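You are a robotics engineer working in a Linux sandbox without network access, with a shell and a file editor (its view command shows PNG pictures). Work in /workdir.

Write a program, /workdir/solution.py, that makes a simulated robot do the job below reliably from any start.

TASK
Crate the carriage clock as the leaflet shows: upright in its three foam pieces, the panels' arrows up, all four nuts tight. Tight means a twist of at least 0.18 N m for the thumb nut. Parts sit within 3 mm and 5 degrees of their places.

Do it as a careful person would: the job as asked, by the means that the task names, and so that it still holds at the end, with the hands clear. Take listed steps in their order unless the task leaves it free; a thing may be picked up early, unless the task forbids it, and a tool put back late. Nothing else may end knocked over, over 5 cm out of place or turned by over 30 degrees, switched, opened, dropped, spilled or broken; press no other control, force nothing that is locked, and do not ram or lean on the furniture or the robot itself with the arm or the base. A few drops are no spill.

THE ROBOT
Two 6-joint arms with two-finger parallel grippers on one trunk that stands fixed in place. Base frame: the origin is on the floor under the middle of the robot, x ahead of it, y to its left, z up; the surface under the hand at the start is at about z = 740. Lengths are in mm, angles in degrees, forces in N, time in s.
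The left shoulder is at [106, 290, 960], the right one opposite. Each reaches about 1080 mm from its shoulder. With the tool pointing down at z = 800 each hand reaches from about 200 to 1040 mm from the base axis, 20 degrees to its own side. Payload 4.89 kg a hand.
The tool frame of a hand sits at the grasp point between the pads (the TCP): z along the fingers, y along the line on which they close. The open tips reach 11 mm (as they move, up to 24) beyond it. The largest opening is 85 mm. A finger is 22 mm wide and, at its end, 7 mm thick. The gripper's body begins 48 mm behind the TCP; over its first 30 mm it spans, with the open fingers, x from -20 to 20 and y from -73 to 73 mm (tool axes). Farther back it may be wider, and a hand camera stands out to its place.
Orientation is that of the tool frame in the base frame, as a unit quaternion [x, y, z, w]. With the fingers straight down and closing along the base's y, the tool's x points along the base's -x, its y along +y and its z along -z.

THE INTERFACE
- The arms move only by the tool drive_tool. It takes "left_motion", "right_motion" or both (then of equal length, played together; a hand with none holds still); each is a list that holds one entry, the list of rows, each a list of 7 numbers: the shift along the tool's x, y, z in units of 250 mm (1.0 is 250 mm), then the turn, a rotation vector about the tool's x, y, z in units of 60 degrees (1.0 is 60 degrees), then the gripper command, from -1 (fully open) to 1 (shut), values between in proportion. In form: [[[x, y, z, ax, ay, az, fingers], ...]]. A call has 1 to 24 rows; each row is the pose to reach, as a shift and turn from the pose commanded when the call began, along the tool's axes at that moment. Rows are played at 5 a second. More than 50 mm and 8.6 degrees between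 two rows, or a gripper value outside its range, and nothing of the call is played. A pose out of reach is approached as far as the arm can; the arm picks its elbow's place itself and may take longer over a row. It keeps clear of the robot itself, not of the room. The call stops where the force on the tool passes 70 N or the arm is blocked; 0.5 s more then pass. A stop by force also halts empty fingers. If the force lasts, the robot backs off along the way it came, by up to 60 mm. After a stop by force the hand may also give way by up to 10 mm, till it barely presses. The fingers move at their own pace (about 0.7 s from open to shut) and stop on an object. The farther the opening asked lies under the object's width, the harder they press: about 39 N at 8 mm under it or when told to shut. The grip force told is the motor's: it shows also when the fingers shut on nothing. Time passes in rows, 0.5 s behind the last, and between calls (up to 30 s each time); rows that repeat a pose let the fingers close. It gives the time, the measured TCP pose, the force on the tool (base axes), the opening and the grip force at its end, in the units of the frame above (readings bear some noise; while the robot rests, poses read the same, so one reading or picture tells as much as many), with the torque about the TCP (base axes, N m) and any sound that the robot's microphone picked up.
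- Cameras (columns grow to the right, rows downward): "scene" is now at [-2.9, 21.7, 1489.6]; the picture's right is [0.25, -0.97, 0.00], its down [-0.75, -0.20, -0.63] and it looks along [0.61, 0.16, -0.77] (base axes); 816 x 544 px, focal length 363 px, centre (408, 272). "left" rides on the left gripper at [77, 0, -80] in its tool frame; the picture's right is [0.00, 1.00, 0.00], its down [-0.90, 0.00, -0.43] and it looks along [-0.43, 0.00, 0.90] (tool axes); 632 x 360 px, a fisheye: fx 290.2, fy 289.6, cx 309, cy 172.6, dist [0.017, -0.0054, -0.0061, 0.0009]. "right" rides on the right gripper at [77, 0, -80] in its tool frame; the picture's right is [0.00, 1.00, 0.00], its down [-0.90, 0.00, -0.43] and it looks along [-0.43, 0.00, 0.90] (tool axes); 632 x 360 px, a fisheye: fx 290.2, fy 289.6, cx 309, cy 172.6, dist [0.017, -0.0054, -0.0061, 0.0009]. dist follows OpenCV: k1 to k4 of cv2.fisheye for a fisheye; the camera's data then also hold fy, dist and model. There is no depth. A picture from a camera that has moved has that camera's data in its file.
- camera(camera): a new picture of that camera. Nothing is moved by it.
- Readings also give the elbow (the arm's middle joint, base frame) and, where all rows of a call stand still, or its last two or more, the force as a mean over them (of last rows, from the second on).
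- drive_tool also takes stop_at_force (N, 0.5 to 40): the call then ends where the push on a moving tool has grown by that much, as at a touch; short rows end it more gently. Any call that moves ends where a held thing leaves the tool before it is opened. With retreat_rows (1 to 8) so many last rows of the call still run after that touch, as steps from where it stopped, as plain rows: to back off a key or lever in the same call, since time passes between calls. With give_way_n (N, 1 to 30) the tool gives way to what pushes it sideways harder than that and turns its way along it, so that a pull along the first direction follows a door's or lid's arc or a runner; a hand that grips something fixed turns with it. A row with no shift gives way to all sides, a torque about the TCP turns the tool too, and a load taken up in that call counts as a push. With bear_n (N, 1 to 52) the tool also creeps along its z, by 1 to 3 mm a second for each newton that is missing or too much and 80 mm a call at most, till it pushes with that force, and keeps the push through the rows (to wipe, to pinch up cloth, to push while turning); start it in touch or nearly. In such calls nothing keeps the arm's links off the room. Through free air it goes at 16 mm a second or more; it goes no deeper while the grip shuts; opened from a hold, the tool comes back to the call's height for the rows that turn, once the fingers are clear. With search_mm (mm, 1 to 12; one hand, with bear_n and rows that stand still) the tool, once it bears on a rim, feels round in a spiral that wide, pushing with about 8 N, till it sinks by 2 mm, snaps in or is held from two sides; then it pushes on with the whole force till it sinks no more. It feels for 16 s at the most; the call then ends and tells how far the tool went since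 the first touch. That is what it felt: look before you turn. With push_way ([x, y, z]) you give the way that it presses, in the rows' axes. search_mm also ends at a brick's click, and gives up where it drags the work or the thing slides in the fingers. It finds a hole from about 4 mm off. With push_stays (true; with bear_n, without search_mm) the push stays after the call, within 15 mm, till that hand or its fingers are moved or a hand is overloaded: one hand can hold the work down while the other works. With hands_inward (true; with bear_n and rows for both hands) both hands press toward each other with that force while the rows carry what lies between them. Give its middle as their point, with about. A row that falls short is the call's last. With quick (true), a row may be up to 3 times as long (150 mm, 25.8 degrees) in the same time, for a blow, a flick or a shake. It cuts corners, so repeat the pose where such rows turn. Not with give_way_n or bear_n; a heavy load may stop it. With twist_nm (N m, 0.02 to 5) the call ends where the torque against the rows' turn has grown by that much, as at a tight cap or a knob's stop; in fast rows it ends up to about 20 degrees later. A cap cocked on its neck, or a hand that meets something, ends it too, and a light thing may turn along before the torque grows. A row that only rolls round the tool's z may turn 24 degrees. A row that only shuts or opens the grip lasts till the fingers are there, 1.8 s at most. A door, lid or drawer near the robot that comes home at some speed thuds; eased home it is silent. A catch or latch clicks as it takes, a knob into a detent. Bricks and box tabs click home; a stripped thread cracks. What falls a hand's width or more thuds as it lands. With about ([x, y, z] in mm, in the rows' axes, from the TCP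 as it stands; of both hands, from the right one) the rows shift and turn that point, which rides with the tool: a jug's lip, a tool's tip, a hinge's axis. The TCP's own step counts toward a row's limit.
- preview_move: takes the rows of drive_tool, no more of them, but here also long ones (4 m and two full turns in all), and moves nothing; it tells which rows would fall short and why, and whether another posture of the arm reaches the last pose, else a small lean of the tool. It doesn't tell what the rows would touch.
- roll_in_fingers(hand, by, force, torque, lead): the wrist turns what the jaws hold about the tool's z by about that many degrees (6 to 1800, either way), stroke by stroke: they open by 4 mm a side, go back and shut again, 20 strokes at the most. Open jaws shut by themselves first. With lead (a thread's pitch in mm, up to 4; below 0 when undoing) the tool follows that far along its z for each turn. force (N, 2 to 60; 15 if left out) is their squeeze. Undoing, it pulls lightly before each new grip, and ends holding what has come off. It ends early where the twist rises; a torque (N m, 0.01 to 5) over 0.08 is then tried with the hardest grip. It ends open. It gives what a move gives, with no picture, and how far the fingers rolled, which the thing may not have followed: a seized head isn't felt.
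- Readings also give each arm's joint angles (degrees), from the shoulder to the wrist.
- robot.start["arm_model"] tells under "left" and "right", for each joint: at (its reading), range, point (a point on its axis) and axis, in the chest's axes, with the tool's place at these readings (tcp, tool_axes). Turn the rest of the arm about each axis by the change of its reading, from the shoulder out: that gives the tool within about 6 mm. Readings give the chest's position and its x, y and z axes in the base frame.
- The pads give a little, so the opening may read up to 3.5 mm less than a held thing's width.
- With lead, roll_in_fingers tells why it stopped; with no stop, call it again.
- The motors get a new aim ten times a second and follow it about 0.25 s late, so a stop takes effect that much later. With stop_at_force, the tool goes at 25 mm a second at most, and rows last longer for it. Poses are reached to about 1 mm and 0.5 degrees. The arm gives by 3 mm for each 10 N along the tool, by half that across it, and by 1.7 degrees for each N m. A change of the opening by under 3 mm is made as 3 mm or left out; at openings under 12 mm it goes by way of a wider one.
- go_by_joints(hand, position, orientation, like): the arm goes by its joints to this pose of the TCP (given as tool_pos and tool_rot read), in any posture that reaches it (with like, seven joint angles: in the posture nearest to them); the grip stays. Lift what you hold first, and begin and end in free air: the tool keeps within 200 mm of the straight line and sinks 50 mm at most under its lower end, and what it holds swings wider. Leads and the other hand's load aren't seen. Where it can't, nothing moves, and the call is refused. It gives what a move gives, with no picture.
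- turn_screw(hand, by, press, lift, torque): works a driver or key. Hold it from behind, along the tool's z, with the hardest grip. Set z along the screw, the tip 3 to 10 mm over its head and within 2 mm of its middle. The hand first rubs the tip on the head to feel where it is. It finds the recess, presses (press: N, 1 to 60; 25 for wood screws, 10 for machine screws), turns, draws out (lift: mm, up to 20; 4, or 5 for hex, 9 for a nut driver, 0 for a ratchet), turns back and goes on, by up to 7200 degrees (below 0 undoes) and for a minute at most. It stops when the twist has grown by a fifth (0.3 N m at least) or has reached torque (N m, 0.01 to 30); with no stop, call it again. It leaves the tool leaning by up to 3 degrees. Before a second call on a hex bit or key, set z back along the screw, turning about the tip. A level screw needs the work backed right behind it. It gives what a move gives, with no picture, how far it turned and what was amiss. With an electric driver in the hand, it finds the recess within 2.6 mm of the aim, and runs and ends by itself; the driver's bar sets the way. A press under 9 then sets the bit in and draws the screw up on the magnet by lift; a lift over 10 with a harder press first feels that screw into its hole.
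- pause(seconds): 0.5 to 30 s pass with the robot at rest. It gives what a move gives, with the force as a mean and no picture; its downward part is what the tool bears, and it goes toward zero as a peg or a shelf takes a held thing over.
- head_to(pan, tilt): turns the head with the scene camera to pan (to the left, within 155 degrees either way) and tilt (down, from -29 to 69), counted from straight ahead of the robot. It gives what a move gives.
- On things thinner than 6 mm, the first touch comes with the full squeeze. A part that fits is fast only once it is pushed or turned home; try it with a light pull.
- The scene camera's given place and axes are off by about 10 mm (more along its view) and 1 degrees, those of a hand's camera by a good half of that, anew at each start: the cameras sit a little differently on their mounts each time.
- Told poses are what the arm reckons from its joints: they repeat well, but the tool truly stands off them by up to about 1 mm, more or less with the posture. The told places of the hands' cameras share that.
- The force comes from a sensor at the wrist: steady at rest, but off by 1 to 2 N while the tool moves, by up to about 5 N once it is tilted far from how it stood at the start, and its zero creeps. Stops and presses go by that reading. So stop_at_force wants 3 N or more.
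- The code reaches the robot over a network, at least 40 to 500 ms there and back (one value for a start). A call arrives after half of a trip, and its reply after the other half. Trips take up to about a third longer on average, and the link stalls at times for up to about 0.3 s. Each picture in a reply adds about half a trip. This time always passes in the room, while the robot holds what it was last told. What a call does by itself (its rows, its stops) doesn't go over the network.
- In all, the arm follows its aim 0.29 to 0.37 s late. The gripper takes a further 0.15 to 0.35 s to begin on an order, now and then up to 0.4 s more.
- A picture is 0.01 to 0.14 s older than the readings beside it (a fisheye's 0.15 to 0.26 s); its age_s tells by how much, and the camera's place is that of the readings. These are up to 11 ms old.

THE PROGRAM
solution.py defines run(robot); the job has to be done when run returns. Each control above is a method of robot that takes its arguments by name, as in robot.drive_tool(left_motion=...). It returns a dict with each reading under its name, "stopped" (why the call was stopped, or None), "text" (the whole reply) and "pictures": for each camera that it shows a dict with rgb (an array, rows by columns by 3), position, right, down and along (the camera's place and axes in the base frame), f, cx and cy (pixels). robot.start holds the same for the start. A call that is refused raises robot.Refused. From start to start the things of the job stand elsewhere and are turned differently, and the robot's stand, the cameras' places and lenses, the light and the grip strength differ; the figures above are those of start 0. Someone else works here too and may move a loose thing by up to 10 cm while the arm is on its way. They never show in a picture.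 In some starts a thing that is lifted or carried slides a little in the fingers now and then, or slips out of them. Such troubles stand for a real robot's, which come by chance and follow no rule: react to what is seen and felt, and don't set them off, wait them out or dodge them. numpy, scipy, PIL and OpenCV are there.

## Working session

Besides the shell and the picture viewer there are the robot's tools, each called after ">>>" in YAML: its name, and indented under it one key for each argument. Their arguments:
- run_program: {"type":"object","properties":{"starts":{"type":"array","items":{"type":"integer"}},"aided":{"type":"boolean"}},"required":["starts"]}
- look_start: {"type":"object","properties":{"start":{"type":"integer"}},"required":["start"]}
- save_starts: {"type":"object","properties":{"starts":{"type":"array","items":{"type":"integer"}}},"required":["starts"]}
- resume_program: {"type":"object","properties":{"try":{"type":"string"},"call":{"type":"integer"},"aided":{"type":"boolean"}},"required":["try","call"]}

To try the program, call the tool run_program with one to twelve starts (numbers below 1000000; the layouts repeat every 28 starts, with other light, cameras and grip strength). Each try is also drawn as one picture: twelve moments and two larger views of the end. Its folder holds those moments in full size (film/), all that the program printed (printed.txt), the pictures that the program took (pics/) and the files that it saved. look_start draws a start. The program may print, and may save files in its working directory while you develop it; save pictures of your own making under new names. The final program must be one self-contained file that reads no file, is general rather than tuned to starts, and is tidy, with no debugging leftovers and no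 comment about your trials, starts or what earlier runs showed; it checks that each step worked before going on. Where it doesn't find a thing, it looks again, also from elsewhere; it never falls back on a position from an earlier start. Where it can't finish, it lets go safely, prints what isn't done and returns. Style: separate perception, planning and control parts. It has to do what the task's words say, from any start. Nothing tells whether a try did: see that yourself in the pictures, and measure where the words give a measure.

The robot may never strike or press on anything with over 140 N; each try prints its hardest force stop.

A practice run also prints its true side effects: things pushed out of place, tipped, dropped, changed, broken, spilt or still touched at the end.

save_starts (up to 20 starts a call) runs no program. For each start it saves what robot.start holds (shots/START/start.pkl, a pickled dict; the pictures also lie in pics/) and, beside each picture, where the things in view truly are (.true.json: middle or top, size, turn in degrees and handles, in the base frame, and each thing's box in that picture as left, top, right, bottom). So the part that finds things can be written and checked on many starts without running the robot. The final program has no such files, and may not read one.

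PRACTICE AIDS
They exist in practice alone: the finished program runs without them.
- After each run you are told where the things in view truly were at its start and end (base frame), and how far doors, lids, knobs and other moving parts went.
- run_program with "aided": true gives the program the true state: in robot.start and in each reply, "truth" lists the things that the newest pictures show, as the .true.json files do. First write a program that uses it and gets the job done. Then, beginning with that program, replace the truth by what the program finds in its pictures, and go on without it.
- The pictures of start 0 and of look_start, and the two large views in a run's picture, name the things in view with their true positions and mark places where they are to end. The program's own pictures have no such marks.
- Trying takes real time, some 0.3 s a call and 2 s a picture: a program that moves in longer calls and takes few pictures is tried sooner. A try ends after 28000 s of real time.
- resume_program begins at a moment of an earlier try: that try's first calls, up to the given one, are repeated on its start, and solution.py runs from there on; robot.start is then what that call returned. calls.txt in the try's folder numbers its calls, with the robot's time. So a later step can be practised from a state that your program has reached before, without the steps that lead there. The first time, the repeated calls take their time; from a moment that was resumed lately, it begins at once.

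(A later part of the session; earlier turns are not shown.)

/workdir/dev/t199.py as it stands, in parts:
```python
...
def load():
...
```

View /tmp/ends.png

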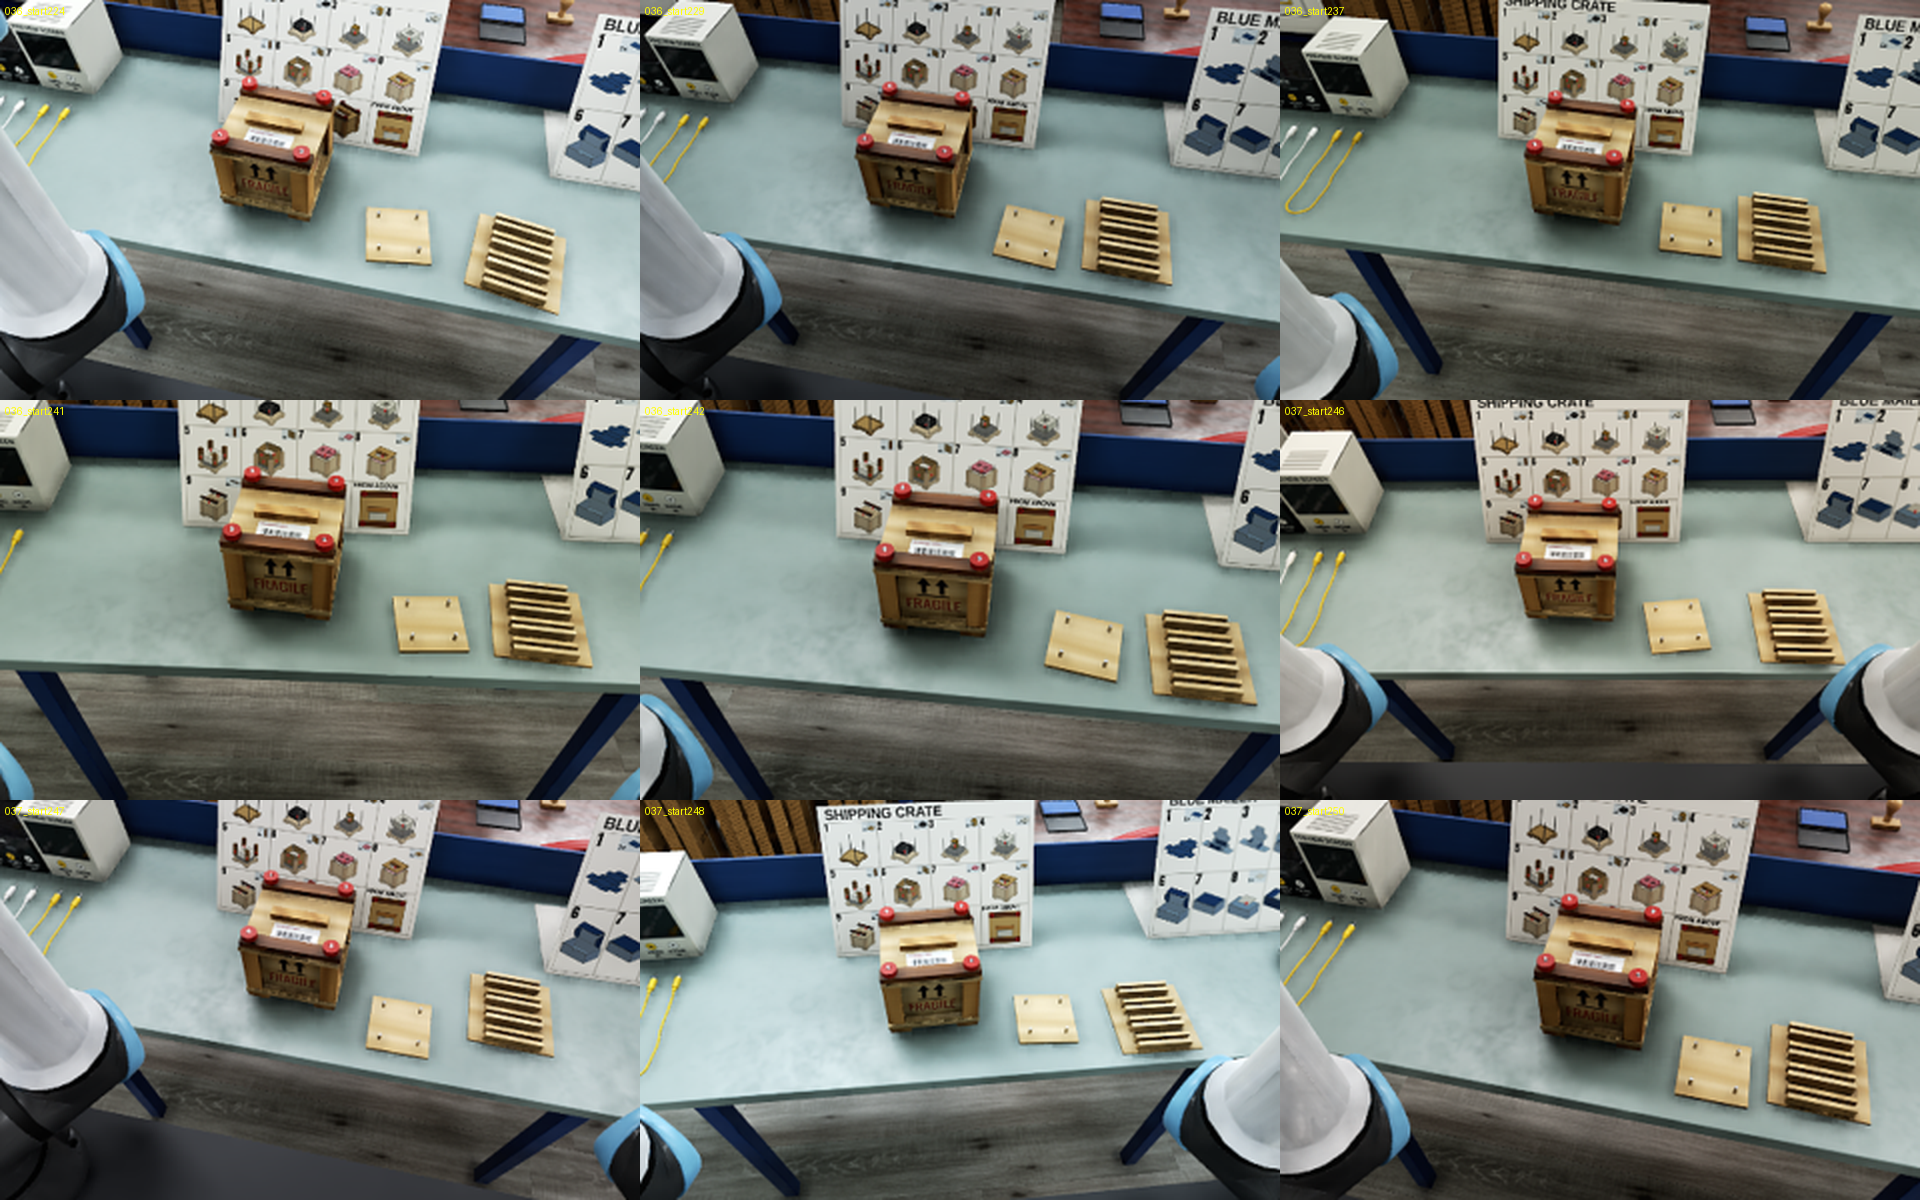

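```bash
cd /workdir; timeout 60 python3 - <<'E'
import glob,json,numpy as np,cv2
runs={'036_start224':(577,220),'036_start229':(575,195),'036_start237':(675,145),'036_start241':(673,65),'036_start242':(625,95),'037_start246':(530,60),'037_start247':(525,145),'037_start248':(577,0),'037_start250':(575,145)}
rows=[]
for r,(x,y) in runs.items():
    over=[]
    for f in sorted(glob.glob(f'runs/{r}/pics/*_[lr]*.json'))[26:]:
        p=json.load(open(f)); c=np.array(p['position'])
        if np.hypot(c[0]-x,c[1]-y)<150 and c[2]>950: over.append((f,p))
    tiles=[]
    for s in (.1,.2,.3,.4,.5,.6,.68,.76,.84):
        f,p=over[int(s*len(over))]
        u,v=np.meshgrid(np.linspace(115,-115,190),np.linspace(115,-115,190))
        P=np.stack([x+v,y+u,np.full_like(u,855)],-1)-p['position']
        q=P@np.array([p['right'],p['down'],p['along']]).T
        rr=np.hypot(q[...,0],q[...,1])+1e-9; th=np.arctan2(rr,q[...,2]); k=p['dist']
        d=th*(1+k[0]*th**2+k[1]*th**4+k[2]*th**6+k[3]*th**8)/rr
        tiles.append(cv2.remap(cv2.imread(f[:-4]+'png'),np.float32(p['cx']+p['f']*d*q[...,0]),np.float32(p['cy']+p['fy']*d*q[...,1]),cv2.INTER_LINEAR))
    row=np.ascontiguousarray(np.hstack(tiles)); cv2.putText(row,r[-3:],(4,16),0,.6,(0,255,255),2); rows.append(row)
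cv2.imwrite('/tmp/inside.png',np.vstack(rows))
E
```

```text
(no output)
```

View /tmp/inside.png

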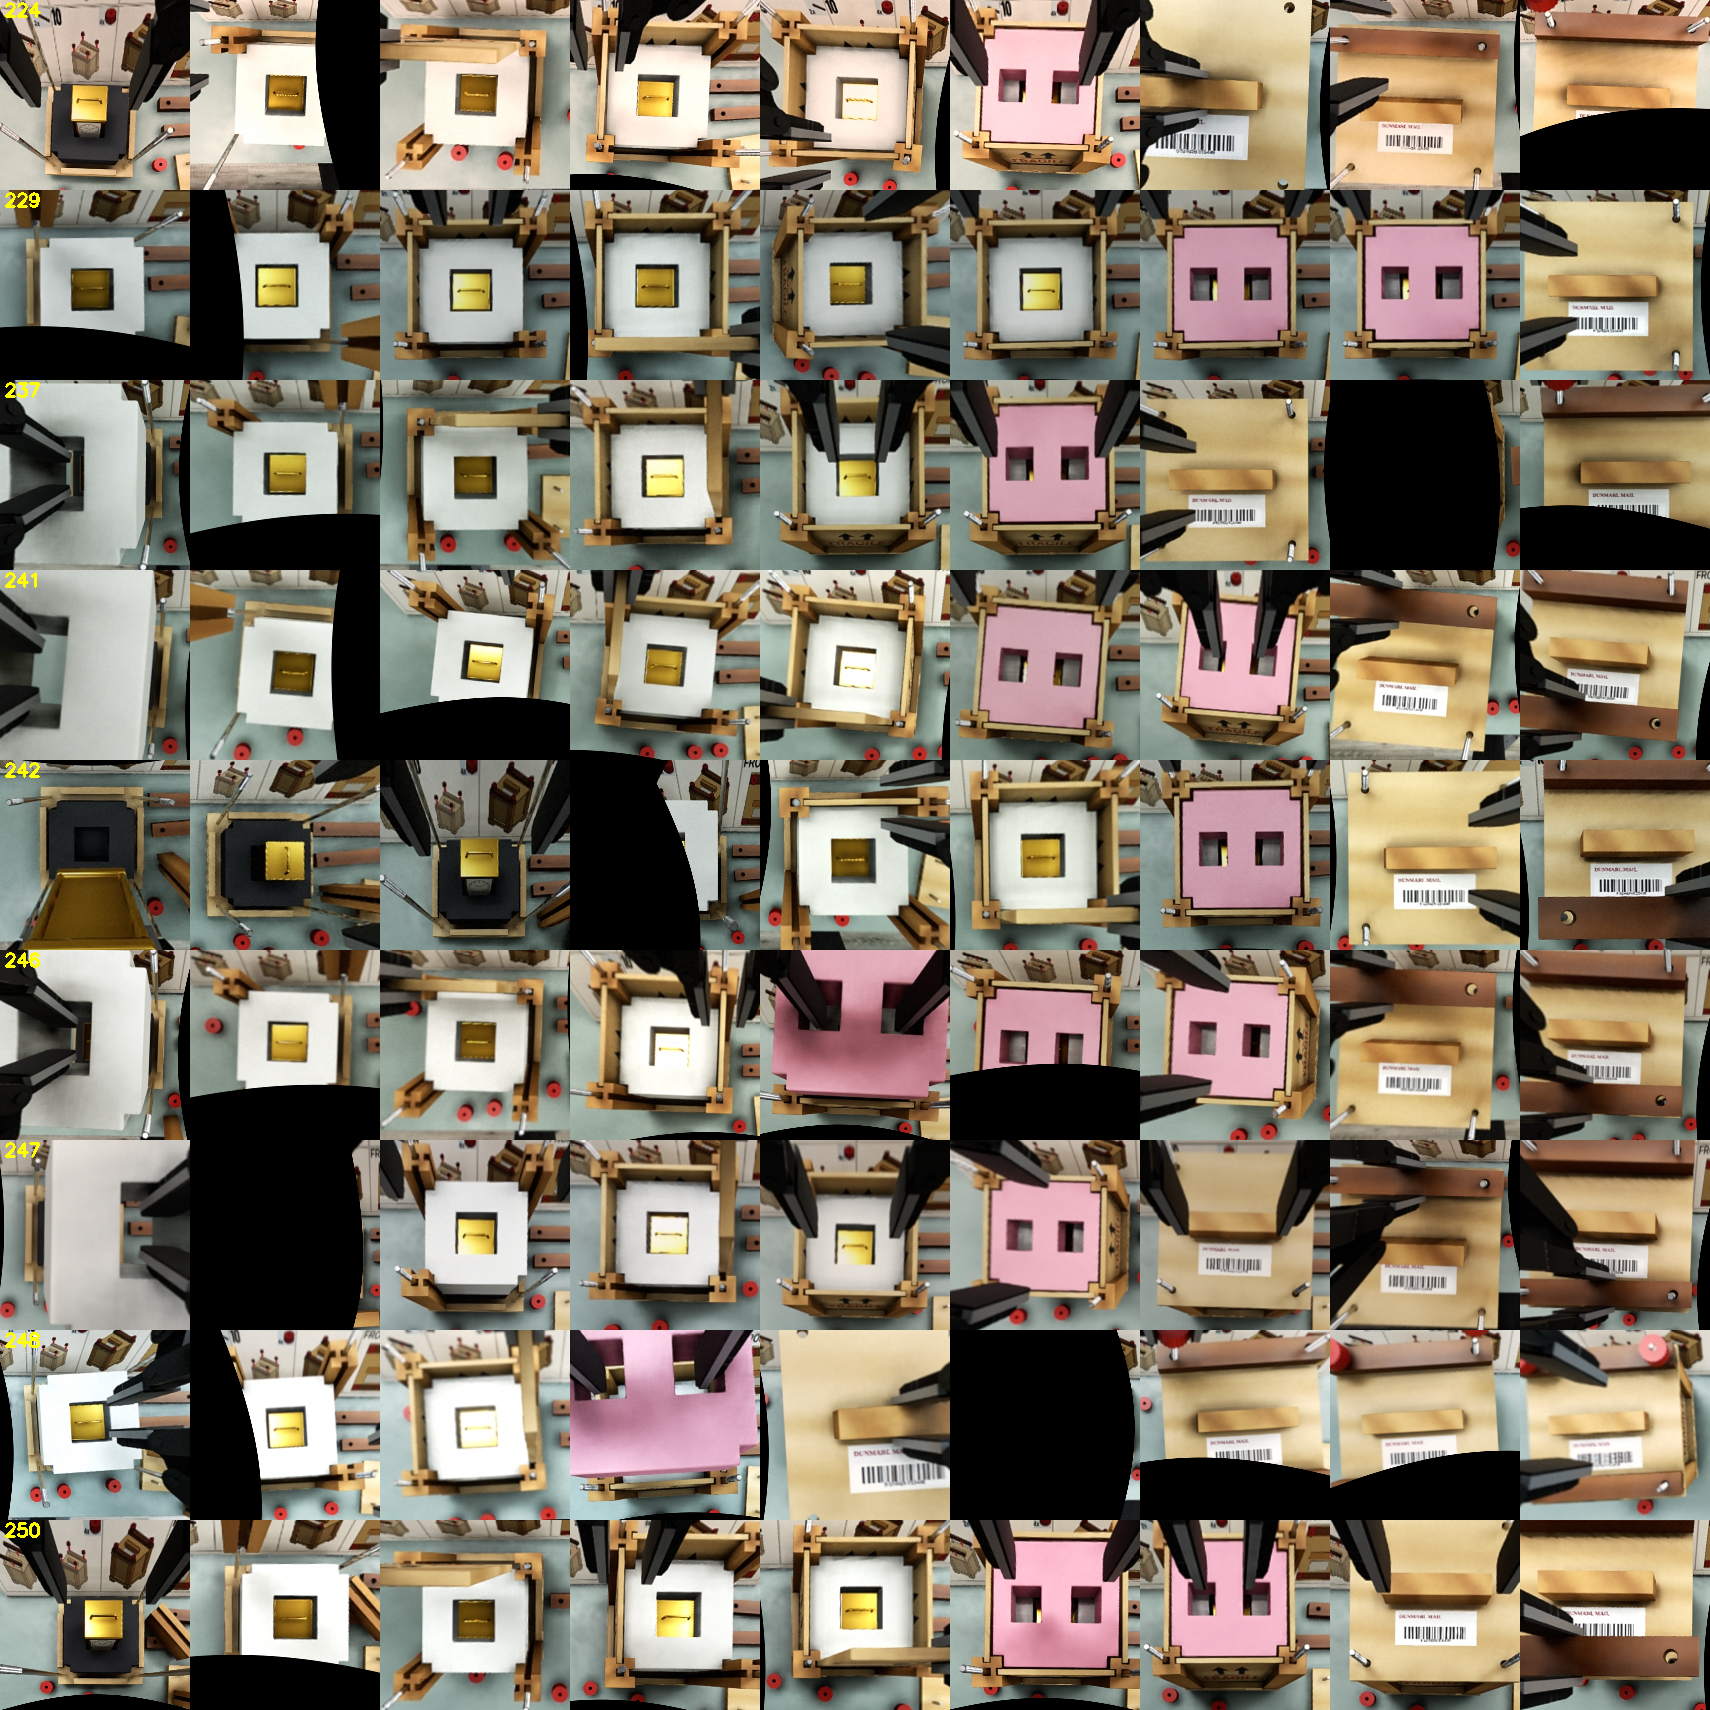

